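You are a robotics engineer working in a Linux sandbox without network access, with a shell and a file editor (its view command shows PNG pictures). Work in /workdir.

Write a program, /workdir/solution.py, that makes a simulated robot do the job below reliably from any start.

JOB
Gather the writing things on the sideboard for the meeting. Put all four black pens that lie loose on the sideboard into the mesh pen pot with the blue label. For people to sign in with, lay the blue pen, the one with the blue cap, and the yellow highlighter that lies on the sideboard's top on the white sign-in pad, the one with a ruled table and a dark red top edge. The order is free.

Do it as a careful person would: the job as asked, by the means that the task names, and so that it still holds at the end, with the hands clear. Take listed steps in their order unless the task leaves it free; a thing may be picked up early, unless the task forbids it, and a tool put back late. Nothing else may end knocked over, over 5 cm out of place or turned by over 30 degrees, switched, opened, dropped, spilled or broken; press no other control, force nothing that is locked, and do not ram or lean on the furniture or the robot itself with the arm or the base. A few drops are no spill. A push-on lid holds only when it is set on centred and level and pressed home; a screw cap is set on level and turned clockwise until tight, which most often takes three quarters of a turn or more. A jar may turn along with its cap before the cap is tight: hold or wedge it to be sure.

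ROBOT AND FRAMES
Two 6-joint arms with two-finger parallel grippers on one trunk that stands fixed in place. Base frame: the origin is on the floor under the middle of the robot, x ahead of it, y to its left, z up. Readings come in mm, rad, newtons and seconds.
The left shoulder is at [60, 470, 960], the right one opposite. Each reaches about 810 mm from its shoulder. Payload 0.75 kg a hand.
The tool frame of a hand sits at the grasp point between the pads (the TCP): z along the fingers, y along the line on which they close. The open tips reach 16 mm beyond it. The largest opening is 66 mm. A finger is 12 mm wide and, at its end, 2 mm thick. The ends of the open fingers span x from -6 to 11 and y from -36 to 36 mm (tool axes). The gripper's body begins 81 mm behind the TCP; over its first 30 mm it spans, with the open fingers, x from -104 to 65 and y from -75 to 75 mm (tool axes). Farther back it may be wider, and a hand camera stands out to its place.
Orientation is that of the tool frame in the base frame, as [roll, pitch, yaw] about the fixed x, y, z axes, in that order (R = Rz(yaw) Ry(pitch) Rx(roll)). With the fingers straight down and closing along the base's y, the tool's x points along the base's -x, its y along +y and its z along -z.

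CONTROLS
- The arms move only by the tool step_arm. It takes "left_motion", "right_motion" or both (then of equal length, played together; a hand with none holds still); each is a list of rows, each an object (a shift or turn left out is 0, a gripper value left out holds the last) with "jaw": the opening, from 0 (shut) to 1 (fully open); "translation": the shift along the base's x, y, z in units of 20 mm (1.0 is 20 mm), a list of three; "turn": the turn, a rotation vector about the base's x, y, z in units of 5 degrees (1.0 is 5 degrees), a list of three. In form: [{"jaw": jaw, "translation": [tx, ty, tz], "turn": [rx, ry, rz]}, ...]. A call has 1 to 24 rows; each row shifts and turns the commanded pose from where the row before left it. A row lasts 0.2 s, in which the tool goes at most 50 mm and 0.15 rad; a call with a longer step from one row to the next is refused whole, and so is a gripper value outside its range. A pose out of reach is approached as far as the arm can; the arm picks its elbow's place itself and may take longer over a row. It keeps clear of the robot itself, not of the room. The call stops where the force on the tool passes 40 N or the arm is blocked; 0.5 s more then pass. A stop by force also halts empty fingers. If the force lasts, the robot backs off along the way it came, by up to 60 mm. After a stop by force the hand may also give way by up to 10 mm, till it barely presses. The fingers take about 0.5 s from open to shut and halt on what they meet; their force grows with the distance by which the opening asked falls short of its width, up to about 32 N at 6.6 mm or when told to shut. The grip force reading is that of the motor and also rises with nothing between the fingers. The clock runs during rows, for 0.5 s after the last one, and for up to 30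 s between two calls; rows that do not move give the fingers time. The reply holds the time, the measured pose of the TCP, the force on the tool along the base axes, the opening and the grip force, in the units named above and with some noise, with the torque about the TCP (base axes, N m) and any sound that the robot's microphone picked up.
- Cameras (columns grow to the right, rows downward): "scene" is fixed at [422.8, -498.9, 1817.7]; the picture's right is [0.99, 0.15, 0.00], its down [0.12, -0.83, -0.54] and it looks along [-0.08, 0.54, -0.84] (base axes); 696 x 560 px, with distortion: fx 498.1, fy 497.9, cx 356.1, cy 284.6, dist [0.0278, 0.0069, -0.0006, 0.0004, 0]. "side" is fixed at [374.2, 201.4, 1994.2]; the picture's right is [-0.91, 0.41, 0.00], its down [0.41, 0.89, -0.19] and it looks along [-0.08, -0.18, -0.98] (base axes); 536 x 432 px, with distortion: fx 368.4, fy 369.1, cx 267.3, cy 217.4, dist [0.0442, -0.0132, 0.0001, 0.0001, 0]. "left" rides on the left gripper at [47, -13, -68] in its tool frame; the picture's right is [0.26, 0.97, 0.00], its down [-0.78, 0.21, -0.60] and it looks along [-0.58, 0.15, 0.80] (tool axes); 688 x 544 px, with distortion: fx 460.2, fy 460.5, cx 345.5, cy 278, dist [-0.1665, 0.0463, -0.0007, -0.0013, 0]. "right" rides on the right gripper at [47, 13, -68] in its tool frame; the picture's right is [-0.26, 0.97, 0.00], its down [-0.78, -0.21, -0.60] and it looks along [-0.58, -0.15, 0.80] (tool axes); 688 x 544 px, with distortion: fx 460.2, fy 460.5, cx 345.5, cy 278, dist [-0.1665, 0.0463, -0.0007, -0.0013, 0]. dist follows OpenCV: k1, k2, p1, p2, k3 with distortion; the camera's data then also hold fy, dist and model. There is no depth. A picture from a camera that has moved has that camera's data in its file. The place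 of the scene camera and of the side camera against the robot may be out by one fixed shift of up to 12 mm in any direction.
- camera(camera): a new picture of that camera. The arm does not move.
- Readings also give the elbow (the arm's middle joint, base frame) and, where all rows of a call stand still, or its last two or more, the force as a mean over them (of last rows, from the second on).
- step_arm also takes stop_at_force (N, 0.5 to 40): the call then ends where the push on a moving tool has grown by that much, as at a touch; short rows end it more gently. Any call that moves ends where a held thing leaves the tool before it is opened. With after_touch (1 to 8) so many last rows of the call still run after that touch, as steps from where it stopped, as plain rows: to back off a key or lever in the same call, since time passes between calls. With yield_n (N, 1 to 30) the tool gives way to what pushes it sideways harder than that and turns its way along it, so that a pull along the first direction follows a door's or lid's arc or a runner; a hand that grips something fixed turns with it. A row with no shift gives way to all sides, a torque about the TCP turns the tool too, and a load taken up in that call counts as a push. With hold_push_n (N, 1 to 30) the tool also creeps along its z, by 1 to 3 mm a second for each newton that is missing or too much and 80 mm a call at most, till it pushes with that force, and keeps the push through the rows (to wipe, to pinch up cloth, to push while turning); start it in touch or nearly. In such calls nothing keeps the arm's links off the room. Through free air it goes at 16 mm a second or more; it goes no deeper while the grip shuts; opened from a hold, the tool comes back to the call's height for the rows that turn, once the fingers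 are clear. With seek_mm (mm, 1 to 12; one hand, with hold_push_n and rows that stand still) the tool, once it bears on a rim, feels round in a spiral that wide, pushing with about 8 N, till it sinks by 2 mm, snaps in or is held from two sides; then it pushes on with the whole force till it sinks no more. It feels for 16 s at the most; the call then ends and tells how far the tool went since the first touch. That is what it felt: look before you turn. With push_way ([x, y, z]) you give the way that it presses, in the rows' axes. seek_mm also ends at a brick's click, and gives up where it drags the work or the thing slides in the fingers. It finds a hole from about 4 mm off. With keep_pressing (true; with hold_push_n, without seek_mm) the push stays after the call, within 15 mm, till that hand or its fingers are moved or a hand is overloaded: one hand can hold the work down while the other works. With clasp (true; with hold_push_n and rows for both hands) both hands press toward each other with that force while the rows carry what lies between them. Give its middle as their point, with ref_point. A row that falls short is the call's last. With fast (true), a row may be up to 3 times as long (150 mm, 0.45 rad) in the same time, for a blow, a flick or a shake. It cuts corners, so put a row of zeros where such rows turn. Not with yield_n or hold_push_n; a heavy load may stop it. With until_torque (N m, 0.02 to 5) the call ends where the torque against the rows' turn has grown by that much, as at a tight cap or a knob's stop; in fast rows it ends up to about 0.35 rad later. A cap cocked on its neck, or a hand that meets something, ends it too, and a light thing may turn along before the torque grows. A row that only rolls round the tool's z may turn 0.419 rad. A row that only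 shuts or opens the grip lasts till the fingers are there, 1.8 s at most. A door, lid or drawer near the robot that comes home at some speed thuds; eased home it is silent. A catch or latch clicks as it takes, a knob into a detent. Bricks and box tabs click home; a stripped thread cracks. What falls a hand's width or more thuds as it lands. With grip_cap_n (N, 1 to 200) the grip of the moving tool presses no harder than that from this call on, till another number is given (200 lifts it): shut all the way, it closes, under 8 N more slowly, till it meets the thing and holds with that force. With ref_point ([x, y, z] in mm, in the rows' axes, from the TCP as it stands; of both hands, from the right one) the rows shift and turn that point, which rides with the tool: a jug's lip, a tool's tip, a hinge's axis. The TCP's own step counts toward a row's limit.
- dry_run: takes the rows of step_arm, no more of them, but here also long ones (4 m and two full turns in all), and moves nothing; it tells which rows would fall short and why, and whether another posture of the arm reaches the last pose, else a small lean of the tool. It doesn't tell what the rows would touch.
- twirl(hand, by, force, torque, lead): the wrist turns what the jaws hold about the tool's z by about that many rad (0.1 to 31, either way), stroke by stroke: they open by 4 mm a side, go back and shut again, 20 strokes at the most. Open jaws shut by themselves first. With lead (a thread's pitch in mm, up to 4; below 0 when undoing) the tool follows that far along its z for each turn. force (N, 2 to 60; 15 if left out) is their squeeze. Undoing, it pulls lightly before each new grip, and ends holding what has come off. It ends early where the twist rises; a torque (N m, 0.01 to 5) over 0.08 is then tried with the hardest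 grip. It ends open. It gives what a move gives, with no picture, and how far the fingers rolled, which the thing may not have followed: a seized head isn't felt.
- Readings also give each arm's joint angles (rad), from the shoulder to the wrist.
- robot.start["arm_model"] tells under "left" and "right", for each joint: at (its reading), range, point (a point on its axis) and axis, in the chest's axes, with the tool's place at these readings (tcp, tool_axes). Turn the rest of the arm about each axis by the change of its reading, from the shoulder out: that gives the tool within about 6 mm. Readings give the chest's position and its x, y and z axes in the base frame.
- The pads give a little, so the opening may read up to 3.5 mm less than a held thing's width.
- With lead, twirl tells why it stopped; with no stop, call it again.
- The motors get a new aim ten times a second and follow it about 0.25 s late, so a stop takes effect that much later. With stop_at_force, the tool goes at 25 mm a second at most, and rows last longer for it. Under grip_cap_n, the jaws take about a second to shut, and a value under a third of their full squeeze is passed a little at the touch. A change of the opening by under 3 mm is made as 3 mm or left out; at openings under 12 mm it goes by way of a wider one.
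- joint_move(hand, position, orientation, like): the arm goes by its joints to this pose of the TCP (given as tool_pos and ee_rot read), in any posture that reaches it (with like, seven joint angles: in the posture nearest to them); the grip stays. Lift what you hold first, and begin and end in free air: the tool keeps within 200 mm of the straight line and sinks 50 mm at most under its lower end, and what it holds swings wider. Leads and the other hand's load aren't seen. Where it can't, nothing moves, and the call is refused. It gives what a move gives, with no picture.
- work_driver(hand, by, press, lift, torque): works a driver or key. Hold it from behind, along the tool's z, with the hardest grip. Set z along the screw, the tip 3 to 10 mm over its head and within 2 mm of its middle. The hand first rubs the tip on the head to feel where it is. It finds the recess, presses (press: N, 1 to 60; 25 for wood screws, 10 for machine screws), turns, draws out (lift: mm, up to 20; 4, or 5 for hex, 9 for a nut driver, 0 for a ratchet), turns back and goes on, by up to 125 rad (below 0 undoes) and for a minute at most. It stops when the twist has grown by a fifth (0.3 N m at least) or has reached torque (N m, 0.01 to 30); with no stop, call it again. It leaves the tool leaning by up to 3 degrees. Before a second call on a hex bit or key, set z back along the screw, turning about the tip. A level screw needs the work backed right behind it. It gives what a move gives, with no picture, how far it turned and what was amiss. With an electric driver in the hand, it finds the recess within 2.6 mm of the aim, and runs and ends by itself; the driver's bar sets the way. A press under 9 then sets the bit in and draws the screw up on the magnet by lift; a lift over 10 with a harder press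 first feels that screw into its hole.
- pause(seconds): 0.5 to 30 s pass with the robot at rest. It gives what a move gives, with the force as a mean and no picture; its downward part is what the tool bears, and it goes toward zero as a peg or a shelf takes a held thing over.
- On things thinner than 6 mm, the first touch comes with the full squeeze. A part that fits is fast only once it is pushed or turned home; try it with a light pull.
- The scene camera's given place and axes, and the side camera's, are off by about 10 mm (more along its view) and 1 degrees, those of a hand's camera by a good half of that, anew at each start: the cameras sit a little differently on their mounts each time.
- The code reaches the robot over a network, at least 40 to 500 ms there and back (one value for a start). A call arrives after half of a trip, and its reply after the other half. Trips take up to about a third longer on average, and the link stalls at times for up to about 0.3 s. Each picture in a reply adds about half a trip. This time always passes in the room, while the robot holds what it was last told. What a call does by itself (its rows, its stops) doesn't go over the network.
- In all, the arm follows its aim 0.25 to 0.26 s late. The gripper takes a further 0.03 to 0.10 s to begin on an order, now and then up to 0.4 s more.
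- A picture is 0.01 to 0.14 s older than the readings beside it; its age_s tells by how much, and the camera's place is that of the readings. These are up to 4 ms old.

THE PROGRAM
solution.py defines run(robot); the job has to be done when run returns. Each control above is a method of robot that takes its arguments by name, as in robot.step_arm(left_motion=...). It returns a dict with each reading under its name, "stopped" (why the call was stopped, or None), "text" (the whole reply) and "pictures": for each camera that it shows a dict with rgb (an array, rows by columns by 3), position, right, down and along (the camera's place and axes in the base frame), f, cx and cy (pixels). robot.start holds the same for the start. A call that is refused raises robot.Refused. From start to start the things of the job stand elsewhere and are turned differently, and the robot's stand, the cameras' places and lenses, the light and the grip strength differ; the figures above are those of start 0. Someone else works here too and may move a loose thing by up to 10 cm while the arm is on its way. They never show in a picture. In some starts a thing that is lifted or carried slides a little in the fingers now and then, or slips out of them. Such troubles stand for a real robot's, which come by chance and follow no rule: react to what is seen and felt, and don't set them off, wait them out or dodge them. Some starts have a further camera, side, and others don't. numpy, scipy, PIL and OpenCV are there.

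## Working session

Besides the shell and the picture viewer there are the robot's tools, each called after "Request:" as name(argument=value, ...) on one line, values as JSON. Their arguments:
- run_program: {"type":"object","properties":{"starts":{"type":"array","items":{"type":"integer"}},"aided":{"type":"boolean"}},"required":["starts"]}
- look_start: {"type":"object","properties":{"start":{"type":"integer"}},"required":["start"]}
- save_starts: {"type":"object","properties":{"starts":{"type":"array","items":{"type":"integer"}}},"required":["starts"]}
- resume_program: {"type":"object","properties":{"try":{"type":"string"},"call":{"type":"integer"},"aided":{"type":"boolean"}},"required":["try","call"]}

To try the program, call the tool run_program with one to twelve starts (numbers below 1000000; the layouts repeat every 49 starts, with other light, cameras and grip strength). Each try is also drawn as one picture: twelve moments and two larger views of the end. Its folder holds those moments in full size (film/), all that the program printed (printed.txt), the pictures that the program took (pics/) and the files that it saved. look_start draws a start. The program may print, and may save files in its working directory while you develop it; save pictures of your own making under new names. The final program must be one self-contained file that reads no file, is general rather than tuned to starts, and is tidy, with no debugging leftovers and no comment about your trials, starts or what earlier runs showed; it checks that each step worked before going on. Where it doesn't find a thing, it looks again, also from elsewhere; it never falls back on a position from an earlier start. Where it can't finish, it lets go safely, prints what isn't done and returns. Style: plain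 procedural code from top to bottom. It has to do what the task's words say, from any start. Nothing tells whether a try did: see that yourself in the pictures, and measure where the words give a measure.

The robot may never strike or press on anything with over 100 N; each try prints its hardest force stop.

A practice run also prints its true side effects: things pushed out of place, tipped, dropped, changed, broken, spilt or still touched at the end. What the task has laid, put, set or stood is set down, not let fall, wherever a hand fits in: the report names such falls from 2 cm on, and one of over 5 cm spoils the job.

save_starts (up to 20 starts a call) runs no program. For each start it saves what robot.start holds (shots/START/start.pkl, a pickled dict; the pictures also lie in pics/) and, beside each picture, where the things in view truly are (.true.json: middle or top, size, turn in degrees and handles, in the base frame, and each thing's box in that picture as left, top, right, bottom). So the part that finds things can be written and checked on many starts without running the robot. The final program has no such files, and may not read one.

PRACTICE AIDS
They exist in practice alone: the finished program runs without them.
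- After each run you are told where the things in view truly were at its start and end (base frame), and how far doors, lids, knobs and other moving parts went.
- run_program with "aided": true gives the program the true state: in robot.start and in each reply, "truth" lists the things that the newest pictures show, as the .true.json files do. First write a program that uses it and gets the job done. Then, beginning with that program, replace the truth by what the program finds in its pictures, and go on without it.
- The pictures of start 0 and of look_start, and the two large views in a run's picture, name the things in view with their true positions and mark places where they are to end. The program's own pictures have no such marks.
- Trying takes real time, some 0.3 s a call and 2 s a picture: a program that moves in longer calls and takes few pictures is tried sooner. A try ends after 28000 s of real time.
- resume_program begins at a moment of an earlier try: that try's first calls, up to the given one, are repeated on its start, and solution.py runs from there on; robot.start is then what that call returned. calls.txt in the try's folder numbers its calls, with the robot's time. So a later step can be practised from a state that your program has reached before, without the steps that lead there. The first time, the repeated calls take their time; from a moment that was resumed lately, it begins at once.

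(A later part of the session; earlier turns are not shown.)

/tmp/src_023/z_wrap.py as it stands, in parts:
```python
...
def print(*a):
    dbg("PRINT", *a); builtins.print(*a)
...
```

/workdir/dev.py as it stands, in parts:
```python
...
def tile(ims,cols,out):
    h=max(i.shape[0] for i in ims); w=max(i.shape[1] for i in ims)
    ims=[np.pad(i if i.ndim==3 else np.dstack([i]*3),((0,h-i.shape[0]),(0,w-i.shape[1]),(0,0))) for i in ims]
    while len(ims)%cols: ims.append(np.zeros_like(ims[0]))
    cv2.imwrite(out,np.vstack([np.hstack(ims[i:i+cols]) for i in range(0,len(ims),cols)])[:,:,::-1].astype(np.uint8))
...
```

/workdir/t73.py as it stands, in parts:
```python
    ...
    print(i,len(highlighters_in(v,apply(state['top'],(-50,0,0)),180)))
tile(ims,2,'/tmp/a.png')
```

Request:
run_program(starts=[90311,123456,250019,404040,555571,987654])

```text
start 90311: the program ran to its end; ended at 460 s after 226 calls; force stops 0; side effects: none; picture: runs/025_start90311/film.png
truly, at the start (base frame, mm): gel pen middle [580.0, -326.0, 905.0], turned 88.0 degrees; blue-labelled pen pot middle [504.0, -427.0, 949.0], turned -59.0 degrees; gel pen middle [569.0, -311.0, 905.0], turned 90.0 degrees; gel pen middle [549.0, -287.0, 905.0], turned 90.0 degrees; gel pen middle [563.0, -275.0, 905.0], turned 91.0 degrees; gel pen middle [497.0, -3.0, 905.0], turned -90.0 degrees; sign-in pad middle [610.0, -121.0, 904.0], turned -90.0 degrees; highlighter middle [491.0, 297.0, 908.0], turned -90.0 degrees; highlighter cap middle [443.0, 297.0, 909.0], turned -90.0 degrees; pen cap middle [611.0, -287.0, 906.0], turned 90.0 degrees; start key middle [612.0, 501.0, 919.0], slid to -0.0 (shut 0.0, open 2.0); second key middle [612.0, 520.0, 919.0], slid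 to -0.0 (shut 0.0, open 2.0); minute key middle [612.0, 538.0, 919.0], slid to -0.0 (shut 0.0, open 2.0); guest sign middle [677.0, -451.0, 1029.0], turned -90.0 degrees; pen cap middle [625.0, -274.0, 906.0], turned 91.0 degrees; pen cap middle [631.0, -311.0, 906.0], turned 90.0 degrees
truly, at the end (base frame, mm): gel pen middle [509.0, -453.0, 974.0], turned -96.0 degrees; blue-labelled pen pot middle [504.0, -427.0, 949.0], turned -59.0 degrees; gel pen middle [515.0, -435.0, 970.0], turned -68.0 degrees; gel pen middle [498.0, -447.0, 973.0], turned -144.0 degrees; gel pen middle [524.0, -427.0, 971.0], turned -116.0 degrees; gel pen middle [614.0, -168.0, 913.0], turned -76.0 degrees; sign-in pad middle [610.0, -121.0, 904.0], turned -90.0 degrees; highlighter middle [530.0, -90.0, 916.0], turned -134.0 degrees; pen cap middle [479.0, -441.0, 921.0], turned -96.0 degrees; pen cap middle [478.0, -420.0, 921.0], turned -144.0 degrees; pen cap middle [486.0, -411.0, 920.0], turned -68.0 degrees; pen cap middle [498.0, -402.0, 921.0], turned -116.0 degrees
truly, parts that move: start key slides from 0 (shut) to 2 (open) mm: -0 at the start, -0 to -0 on the way, -0 at the end; second key slides from 0 (shut) to 2 (open) mm: -0 at the start, -0 to -0 on the way, -0 at the end; minute key slides from 0 (shut) to 2 (open) mm: -0 at the start, -0 to -0 on the way, -0 at the end; left drawer slides from 0 (shut) to 230 (open) mm: 36 at the start, 36 to 36 on the way, 36 at the end; middle drawer slides from 0 (shut) to 230 (open) mm: 0 at the start, 0 to 0 on the way, 0 at the end
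The job is done.

start 123456: the program ran to its end; ended at 419 s after 231 calls; force stops 0; side effects: none; picture: runs/025_start123456/film.png
truly, at the start (base frame, mm): gel pen middle [530.0, -276.0, 905.0], turned 88.0 degrees; blue-labelled pen pot middle [459.0, -375.0, 949.0], turned 68.0 degrees; gel pen middle [519.0, -261.0, 905.0], turned 90.0 degrees; gel pen middle [499.0, -237.0, 905.0], turned 90.0 degrees; gel pen middle [513.0, -225.0, 905.0], turned 91.0 degrees; gel pen middle [447.0, 47.0, 905.0], turned -90.0 degrees; sign-in pad middle [560.0, -71.0, 904.0], turned -90.0 degrees; highlighter middle [441.0, 347.0, 908.0], turned -90.0 degrees; highlighter cap middle [393.0, 347.0, 909.0], turned -90.0 degrees; start key middle [562.0, 551.0, 919.0], slid to -0.0 (shut 0.0, open 2.0); second key middle [562.0, 570.0, 919.0], slid to -0.0 (shut 0.0, open 2.0); pen cap middle [384.0, 47.0, 906.0], turned -90.0 degrees; minute key middle [562.0, 589.0, 919.0], slid to -0.0 (shut 0.0, open 2.0); digital timer middle [570.0, 570.0, 909.0], turned -90.0 degrees; pen cap middle [561.0, -237.0, 906.0], turned 90.0 degrees; pen cap middle [575.0, -224.0, 906.0], turned 91.0 degrees
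truly, at the end (base frame, mm): gel pen middle [464.0, -402.0, 974.0], turned -66.0 degrees; blue-labelled pen pot middle [459.0, -376.0, 949.0], turned 69.0 degrees; gel pen middle [470.0, -383.0, 969.0], turned -65.0 degrees; gel pen middle [477.0, -374.0, 971.0], turned -107.0 degrees; gel pen middle [463.0, -391.0, 973.0], turned -180.0 degrees; gel pen middle [565.0, -131.0, 913.0], turned -90.0 degrees; sign-in pad middle [560.0, -72.0, 904.0], turned -90.0 degrees; highlighter middle [515.0, -53.0, 916.0], turned -135.0 degrees; pen cap middle [434.0, -391.0, 921.0], turned -66.0 degrees; pen cap middle [433.0, -378.0, 921.0], turned -180.0 degrees; pen cap middle [439.0, -361.0, 920.0], turned -65.0 degrees; pen cap middle [448.0, -351.0, 921.0], turned -107.0 degrees; printed paper slip middle [467.0, -558.0, 881.0], its own corners [[450.0, -533.0, 880.0], [450.0, -583.0, 880.0], [484.0, -583.0, 880.0], [484.0, -533.0, 880.0]], 100% lying open; guest sign middle [627.0, -401.0, 1029.0], turned -90.0 degrees; start key middle [562.0, 551.0, 919.0], slid to -0.0 (shut 0.0, open 2.0); chair sign middle [627.0, -401.0, 1014.0], turned -90.0 degrees
truly, parts that move: start key slides from 0 (shut) to 2 (open) mm: -0 at the start, -0 to -0 on the way, -0 at the end; second key slides from 0 (shut) to 2 (open) mm: -0 at the start, -0 to -0 on the way, -0 at the end; minute key slides from 0 (shut) to 2 (open) mm: -0 at the start, -0 to -0 on the way, -0 at the end; middle drawer slides from 0 (shut) to 230 (open) mm: 0 at the start, 0 to 0 on the way, 0 at the end
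The job is done.

start 250019: the program ran to its end; ended at 444 s after 211 calls; force stops 0; side effects: none; picture: runs/025_start250019/film.png
truly, at the start (base frame, mm): gel pen middle [480.0, -226.0, 905.0], turned 88.0 degrees; blue-labelled pen pot middle [403.0, -342.0, 949.0], turned -117.0 degrees; gel pen middle [469.0, -211.0, 905.0], turned 90.0 degrees; gel pen middle [449.0, -187.0, 905.0], turned 90.0 degrees; gel pen middle [463.0, -175.0, 905.0], turned 91.0 degrees; gel pen middle [397.0, 97.0, 905.0], turned -90.0 degrees; sign-in pad middle [510.0, -21.0, 904.0], turned -90.0 degrees; highlighter middle [391.0, 397.0, 908.0], turned -90.0 degrees; highlighter cap middle [343.0, 397.0, 909.0], turned -90.0 degrees; start key middle [512.0, 601.0, 919.0], slid to -0.0 (shut 0.0, open 2.0); second key middle [512.0, 620.0, 919.0], slid to -0.0 (shut 0.0, open 2.0); guest sign middle [577.0, -351.0, 1029.0], turned -90.0 degrees; pen cap middle [511.0, -187.0, 906.0], turned 90.0 degrees; minute key middle [512.0, 638.0, 919.0], slid to -0.0 (shut 0.0, open 2.0); chair sign middle [577.0, -351.0, 1014.0], turned -90.0 degrees; digital timer middle [520.0, 620.0, 909.0], turned -90.0 degrees
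truly, at the end (base frame, mm): gel pen middle [416.0, -346.0, 970.0], turned -88.0 degrees; blue-labelled pen pot middle [403.0, -342.0, 949.0], turned -117.0 degrees; gel pen middle [406.0, -360.0, 971.0], turned 131.0 degrees; gel pen middle [422.0, -362.0, 978.0], turned -113.0 degrees; gel pen middle [424.0, -339.0, 973.0], turned -123.0 degrees; gel pen middle [492.0, -48.0, 913.0], turned -120.0 degrees; sign-in pad middle [510.0, -21.0, 904.0], turned -90.0 degrees; highlighter middle [515.0, -13.0, 916.0], turned -120.0 degrees; pen cap middle [379.0, -336.0, 920.0], turned 131.0 degrees; pen cap middle [399.0, -350.0, 921.0], turned -113.0 degrees; pen cap middle [383.0, -326.0, 920.0], turned -88.0 degrees; pen cap middle [396.0, -319.0, 921.0], turned -123.0 degrees; printed paper slip middle [417.0, -508.0, 881.0], its own corners [[400.0, -483.0, 880.0], [400.0, -533.0, 880.0], [434.0, -533.0, 880.0], [434.0, -483.0, 880.0]], 100% lying open; guest sign middle [577.0, -351.0, 1029.0], turned -90.0 degrees; big pump bottle middle [557.0, -602.0, 1160.0], turned -90.0 degrees; chair sign middle [577.0, -351.0, 1014.0], turned -90.0 degrees
truly, parts that move: start key slides from 0 (shut) to 2 (open) mm: -0 at the start, -0 to -0 on the way, -0 at the end; second key slides from 0 (shut) to 2 (open) mm: -0 at the start, -0 to -0 on the way, -0 at the end; minute key slides from 0 (shut) to 2 (open) mm: -0 at the start, -0 to -0 on the way, -0 at the end; middle drawer slides from 0 (shut) to 230 (open) mm: 0 at the start, 0 to 0 on the way, 0 at the end
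The job is done.

start 404040: the program ran to its end; ended at 444 s after 211 calls; force stops 0; side effects: none; picture: runs/025_start404040/film.png
truly, at the start (base frame, mm): gel pen middle [530.0, -276.0, 905.0], turned 88.0 degrees; blue-labelled pen pot middle [448.0, -401.0, 949.0], turned -91.0 degrees; gel pen middle [519.0, -261.0, 905.0], turned 90.0 degrees; gel pen middle [499.0, -237.0, 905.0], turned 90.0 degrees; gel pen middle [513.0, -225.0, 905.0], turned 91.0 degrees; gel pen middle [447.0, 47.0, 905.0], turned -90.0 degrees; sign-in pad middle [560.0, -71.0, 904.0], turned -90.0 degrees; highlighter middle [441.0, 347.0, 908.0], turned -90.0 degrees; highlighter cap middle [393.0, 347.0, 909.0], turned -90.0 degrees; start key middle [562.0, 551.0, 919.0], slid to -0.0 (shut 0.0, open 2.0); second key middle [562.0, 570.0, 919.0], slid to -0.0 (shut 0.0, open 2.0); minute key middle [562.0, 588.0, 919.0], slid to -0.0 (shut 0.0, open 2.0); guest sign middle [627.0, -401.0, 1029.0], turned -90.0 degrees; digital timer middle [570.0, 570.0, 909.0], turned -90.0 degrees; chair sign middle [627.0, -401.0, 1014.0], turned -90.0 degrees; pen cap middle [561.0, -237.0, 906.0], turned 90.0 degrees
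truly, at the end (base frame, mm): gel pen middle [460.0, -408.0, 969.0], turned 30.0 degrees; blue-labelled pen pot middle [448.0, -401.0, 949.0], turned -91.0 degrees; gel pen middle [455.0, -418.0, 976.0], turned -159.0 degrees; gel pen middle [467.0, -400.0, 971.0], turned -114.0 degrees; gel pen middle [452.0, -428.0, 975.0], turned 5.0 degrees; gel pen middle [567.0, -114.0, 913.0], turned -90.0 degrees; sign-in pad middle [560.0, -72.0, 904.0], turned -90.0 degrees; highlighter middle [511.0, -37.0, 916.0], turned -120.0 degrees; pen cap middle [424.0, -416.0, 920.0], turned 5.0 degrees; pen cap middle [430.0, -405.0, 921.0], turned -159.0 degrees; pen cap middle [431.0, -384.0, 919.0], turned 30.0 degrees; pen cap middle [440.0, -376.0, 921.0], turned -114.0 degrees; printed paper slip middle [467.0, -558.0, 881.0], its own corners [[450.0, -533.0, 880.0], [450.0, -583.0, 880.0], [484.0, -583.0, 880.0], [484.0, -533.0, 880.0]], 100% lying open; guest sign middle [627.0, -401.0, 1029.0], turned -90.0 degrees; chair sign middle [627.0, -401.0, 1014.0], turned -90.0 degrees; observer sign middle [627.0, -401.0, 998.0], turned -90.0 degrees
truly, parts that move: start key slides from 0 (shut) to 2 (open) mm: -0 at the start, -0 to -0 on the way, -0 at the end; second key slides from 0 (shut) to 2 (open) mm: -0 at the start, -0 to -0 on the way, -0 at the end; minute key slides from 0 (shut) to 2 (open) mm: -0 at the start, -0 to -0 on the way, -0 at the end; left drawer slides from 0 (shut) to 230 (open) mm: 36 at the start, 36 to 36 on the way, 36 at the end; middle drawer slides from 0 (shut) to 230 (open) mm: 0 at the start, 0 to 0 on the way, 0 at the end
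The job is done.

start 555571: the program ran to its end; ended at 460 s after 230 calls; force stops 0; side effects: none; picture: runs/025_start555571/film.png
truly, at the start (base frame, mm): gel pen middle [530.0, -326.0, 905.0], turned 88.0 degrees; blue-labelled pen pot middle [448.0, -422.0, 949.0], turned 165.0 degrees; gel pen middle [519.0, -311.0, 905.0], turned 90.0 degrees; gel pen middle [499.0, -287.0, 905.0], turned 90.0 degrees; gel pen middle [513.0, -275.0, 905.0], turned 91.0 degrees; gel pen middle [447.0, -3.0, 905.0], turned -90.0 degrees; sign-in pad middle [560.0, -121.0, 904.0], turned -90.0 degrees; highlighter middle [441.0, 297.0, 908.0], turned -90.0 degrees; highlighter cap middle [393.0, 297.0, 909.0], turned -90.0 degrees; start key middle [562.0, 501.0, 919.0], slid to -0.0 (shut 0.0, open 2.0); second key middle [562.0, 520.0, 919.0], slid to -0.0 (shut 0.0, open 2.0); minute key middle [562.0, 539.0, 919.0], slid to -0.0 (shut 0.0, open 2.0); digital timer middle [570.0, 520.0, 909.0], turned -90.0 degrees; pen cap middle [561.0, -287.0, 906.0], turned 90.0 degrees; pen cap middle [575.0, -274.0, 906.0], turned 91.0 degrees; guest sign middle [627.0, -451.0, 1029.0], turned -90.0 degrees
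truly, at the end (base frame, mm): gel pen middle [453.0, -448.0, 975.0], turned 2.0 degrees; blue-labelled pen pot middle [448.0, -422.0, 949.0], turned 165.0 degrees; gel pen middle [461.0, -428.0, 970.0], turned 57.0 degrees; gel pen middle [452.0, -436.0, 974.0], turned -95.0 degrees; gel pen middle [470.0, -421.0, 973.0], turned -116.0 degrees; gel pen middle [567.0, -176.0, 913.0], turned -91.0 degrees; sign-in pad middle [561.0, -118.0, 904.0], turned -91.0 degrees; highlighter middle [497.0, -98.0, 916.0], turned -135.0 degrees; pen cap middle [424.0, -438.0, 920.0], turned 2.0 degrees; pen cap middle [421.0, -424.0, 921.0], turned -95.0 degrees; pen cap middle [433.0, -403.0, 919.0], turned 57.0 degrees; pen cap middle [446.0, -397.0, 921.0], turned -116.0 degrees; printed paper slip middle [467.0, -608.0, 881.0], its own corners [[450.0, -583.0, 880.0], [450.0, -633.0, 880.0], [484.0, -633.0, 880.0], [484.0, -583.0, 880.0]], 100% lying open; guest sign middle [627.0, -451.0, 1029.0], turned -90.0 degrees; chair sign middle [627.0, -451.0, 1014.0], turned -90.0 degrees; observer sign middle [627.0, -451.0, 998.0], turned -90.0 degrees
truly, parts that move: start key slides from 0 (shut) to 2 (open) mm: -0 at the start, -0 to -0 on the way, -0 at the end; second key slides from 0 (shut) to 2 (open) mm: -0 at the start, -0 to -0 on the way, -0 at the end; minute key slides from 0 (shut) to 2 (open) mm: -0 at the start, -0 to -0 on the way, -0 at the end; left drawer slides from 0 (shut) to 230 (open) mm: 36 at the start, 36 to 36 on the way, 36 at the end; middle drawer slides from 0 (shut) to 230 (open) mm: 0 at the start, 0 to 0 on the way, 0 at the end
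The job is done.

start 987654: the program ran to its end; ended at 423 s after 212 calls; force stops 0; side effects: none; picture: runs/025_start987654/film.png
truly, at the start (base frame, mm): gel pen middle [580.0, -326.0, 905.0], turned 88.0 degrees; blue-labelled pen pot middle [505.0, -446.0, 949.0], turned 99.0 degrees; gel pen middle [569.0, -311.0, 905.0], turned 90.0 degrees; gel pen middle [549.0, -287.0, 905.0], turned 90.0 degrees; gel pen middle [563.0, -275.0, 905.0], turned 91.0 degrees; gel pen middle [497.0, -3.0, 905.0], turned -90.0 degrees; sign-in pad middle [610.0, -121.0, 904.0], turned -90.0 degrees; highlighter middle [491.0, 297.0, 908.0], turned -90.0 degrees; highlighter cap middle [443.0, 297.0, 909.0], turned -90.0 degrees; start key middle [612.0, 501.0, 919.0], slid to -0.0 (shut 0.0, open 2.0); second key middle [612.0, 520.0, 919.0], slid to -0.0 (shut 0.0, open 2.0); minute key middle [612.0, 538.0, 919.0], slid to -0.0 (shut 0.0, open 2.0); digital timer middle [620.0, 520.0, 909.0], turned -90.0 degrees; left drawer middle [543.0, 484.0, 788.0], slid to 36.0 (shut 0.0, open 230.0)
truly, at the end (base frame, mm): gel pen middle [519.0, -451.0, 969.0], turned 68.0 degrees; blue-labelled pen pot middle [506.0, -446.0, 949.0], turned 99.0 degrees; gel pen middle [508.0, -465.0, 971.0], turned 147.0 degrees; gel pen middle [526.0, -442.0, 972.0], turned -47.0 degrees; gel pen middle [521.0, -466.0, 976.0], turned 179.0 degrees; gel pen middle [615.0, -169.0, 913.0], turned -90.0 degrees; sign-in pad middle [611.0, -121.0, 904.0], turned -90.0 degrees; highlighter middle [529.0, -88.0, 916.0], turned -134.0 degrees; pen cap middle [481.0, -441.0, 920.0], turned 147.0 degrees; pen cap middle [488.0, -430.0, 919.0], turned 68.0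 degrees; pen cap middle [496.0, -452.0, 921.0], turned 179.0 degrees; pen cap middle [497.0, -422.0, 920.0], turned -47.0 degrees
truly, parts that move: start key slides from 0 (shut) to 2 (open) mm: -0 at the start, -0 to -0 on the way, -0 at the end; second key slides from 0 (shut) to 2 (open) mm: -0 at the start, -0 to -0 on the way, -0 at the end; minute key slides from 0 (shut) to 2 (open) mm: -0 at the start, -0 to -0 on the way, -0 at the end; left drawer slides from 0 (shut) to 230 (open) mm: 36 at the start, 36 to 36 on the way, 36 at the end; middle drawer slides from 0 (shut) to 230 (open) mm: 0 at the start, 0 to 0 on the way, 0 at the end
Trying again, as the highlighter or the pot has moved.
The job is done.
```

```bash
cd /workdir && cmp solution.py /tmp/final_v2.py && cmp solution.py runs/025_start987654/solution.py && echo same && python - <<'E'
from dev import *
ims=[]
for d in sorted(glob.glob('runs/02[45]_start*')):
    im=cv2.imread(sorted(glob.glob(d+'/film/11_*'))[0])[:,:,::-1]
    im=cv2.resize(im,(400,int(400*im.shape[0]/im.shape[1])),interpolation=cv2.INTER_AREA).copy()
    cv2.putText(im,d.split('start')[1],(4,16),0,0.55,(255,60,60),2); ims.append(im)
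tile(ims,4,'/tmp/a.png')
E
cat runs/02[45]_start*/printed.txt | sort | uniq -c
```

```text
same
     12 The job is done.
      1 Trying again, as the black pen or the pot has moved.
      1 Trying again, as the highlighter or the pot has moved.
```

View /tmp/a.png

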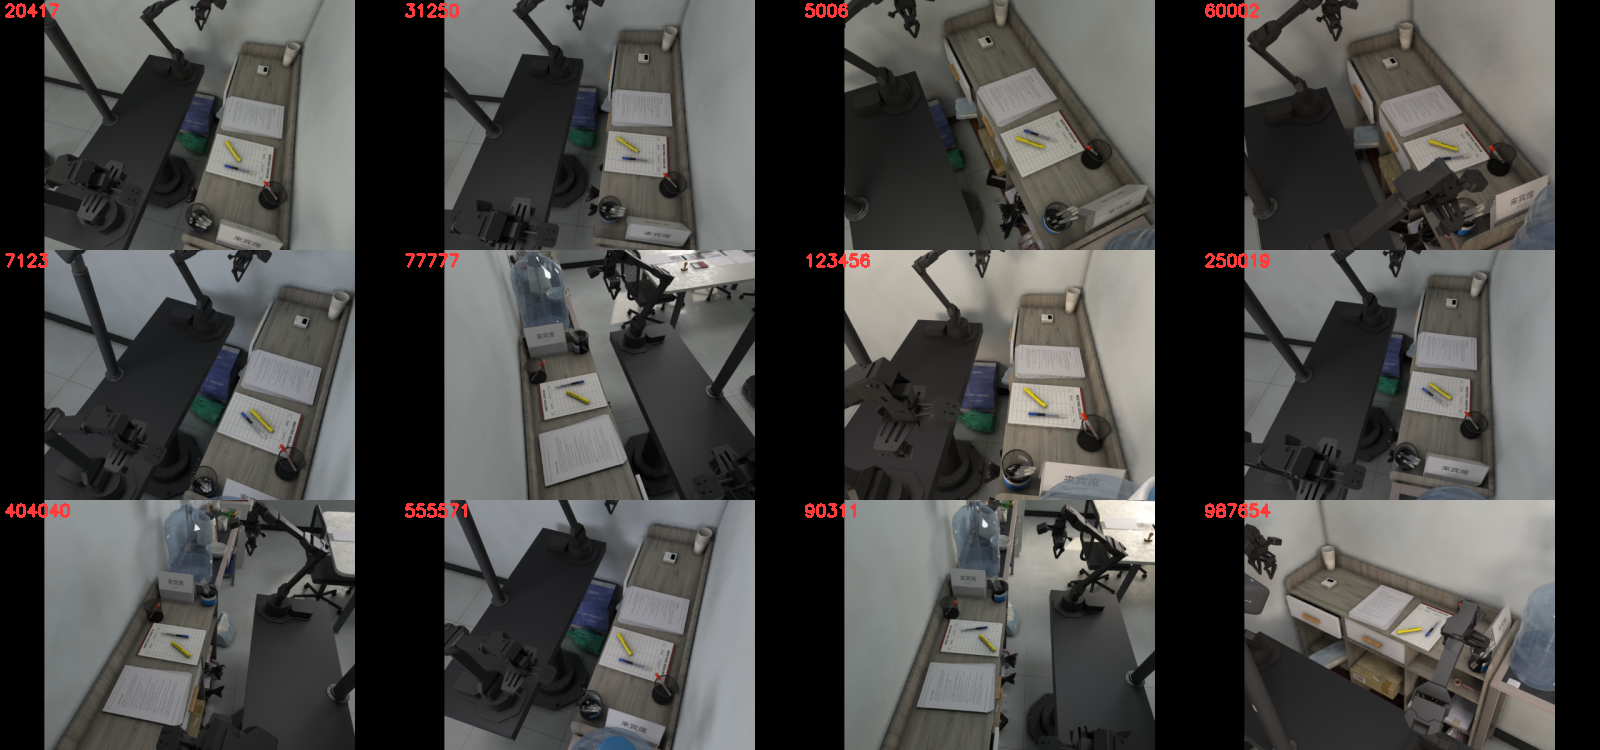

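```bash
cd /workdir && cmp solution.py /tmp/final_v2.py && echo "identical to tested build" && python3 -c "import ast;ast.parse(open('solution.py').read());print('parses')" && wc -l solution.py && (grep -nE "truth|open\(|imwrite|imread|pickle|\.save\(" solution.py || echo "no truth / file access")
```

```text
identical to tested build
parses
1456 solution.py
no truth / file access
```

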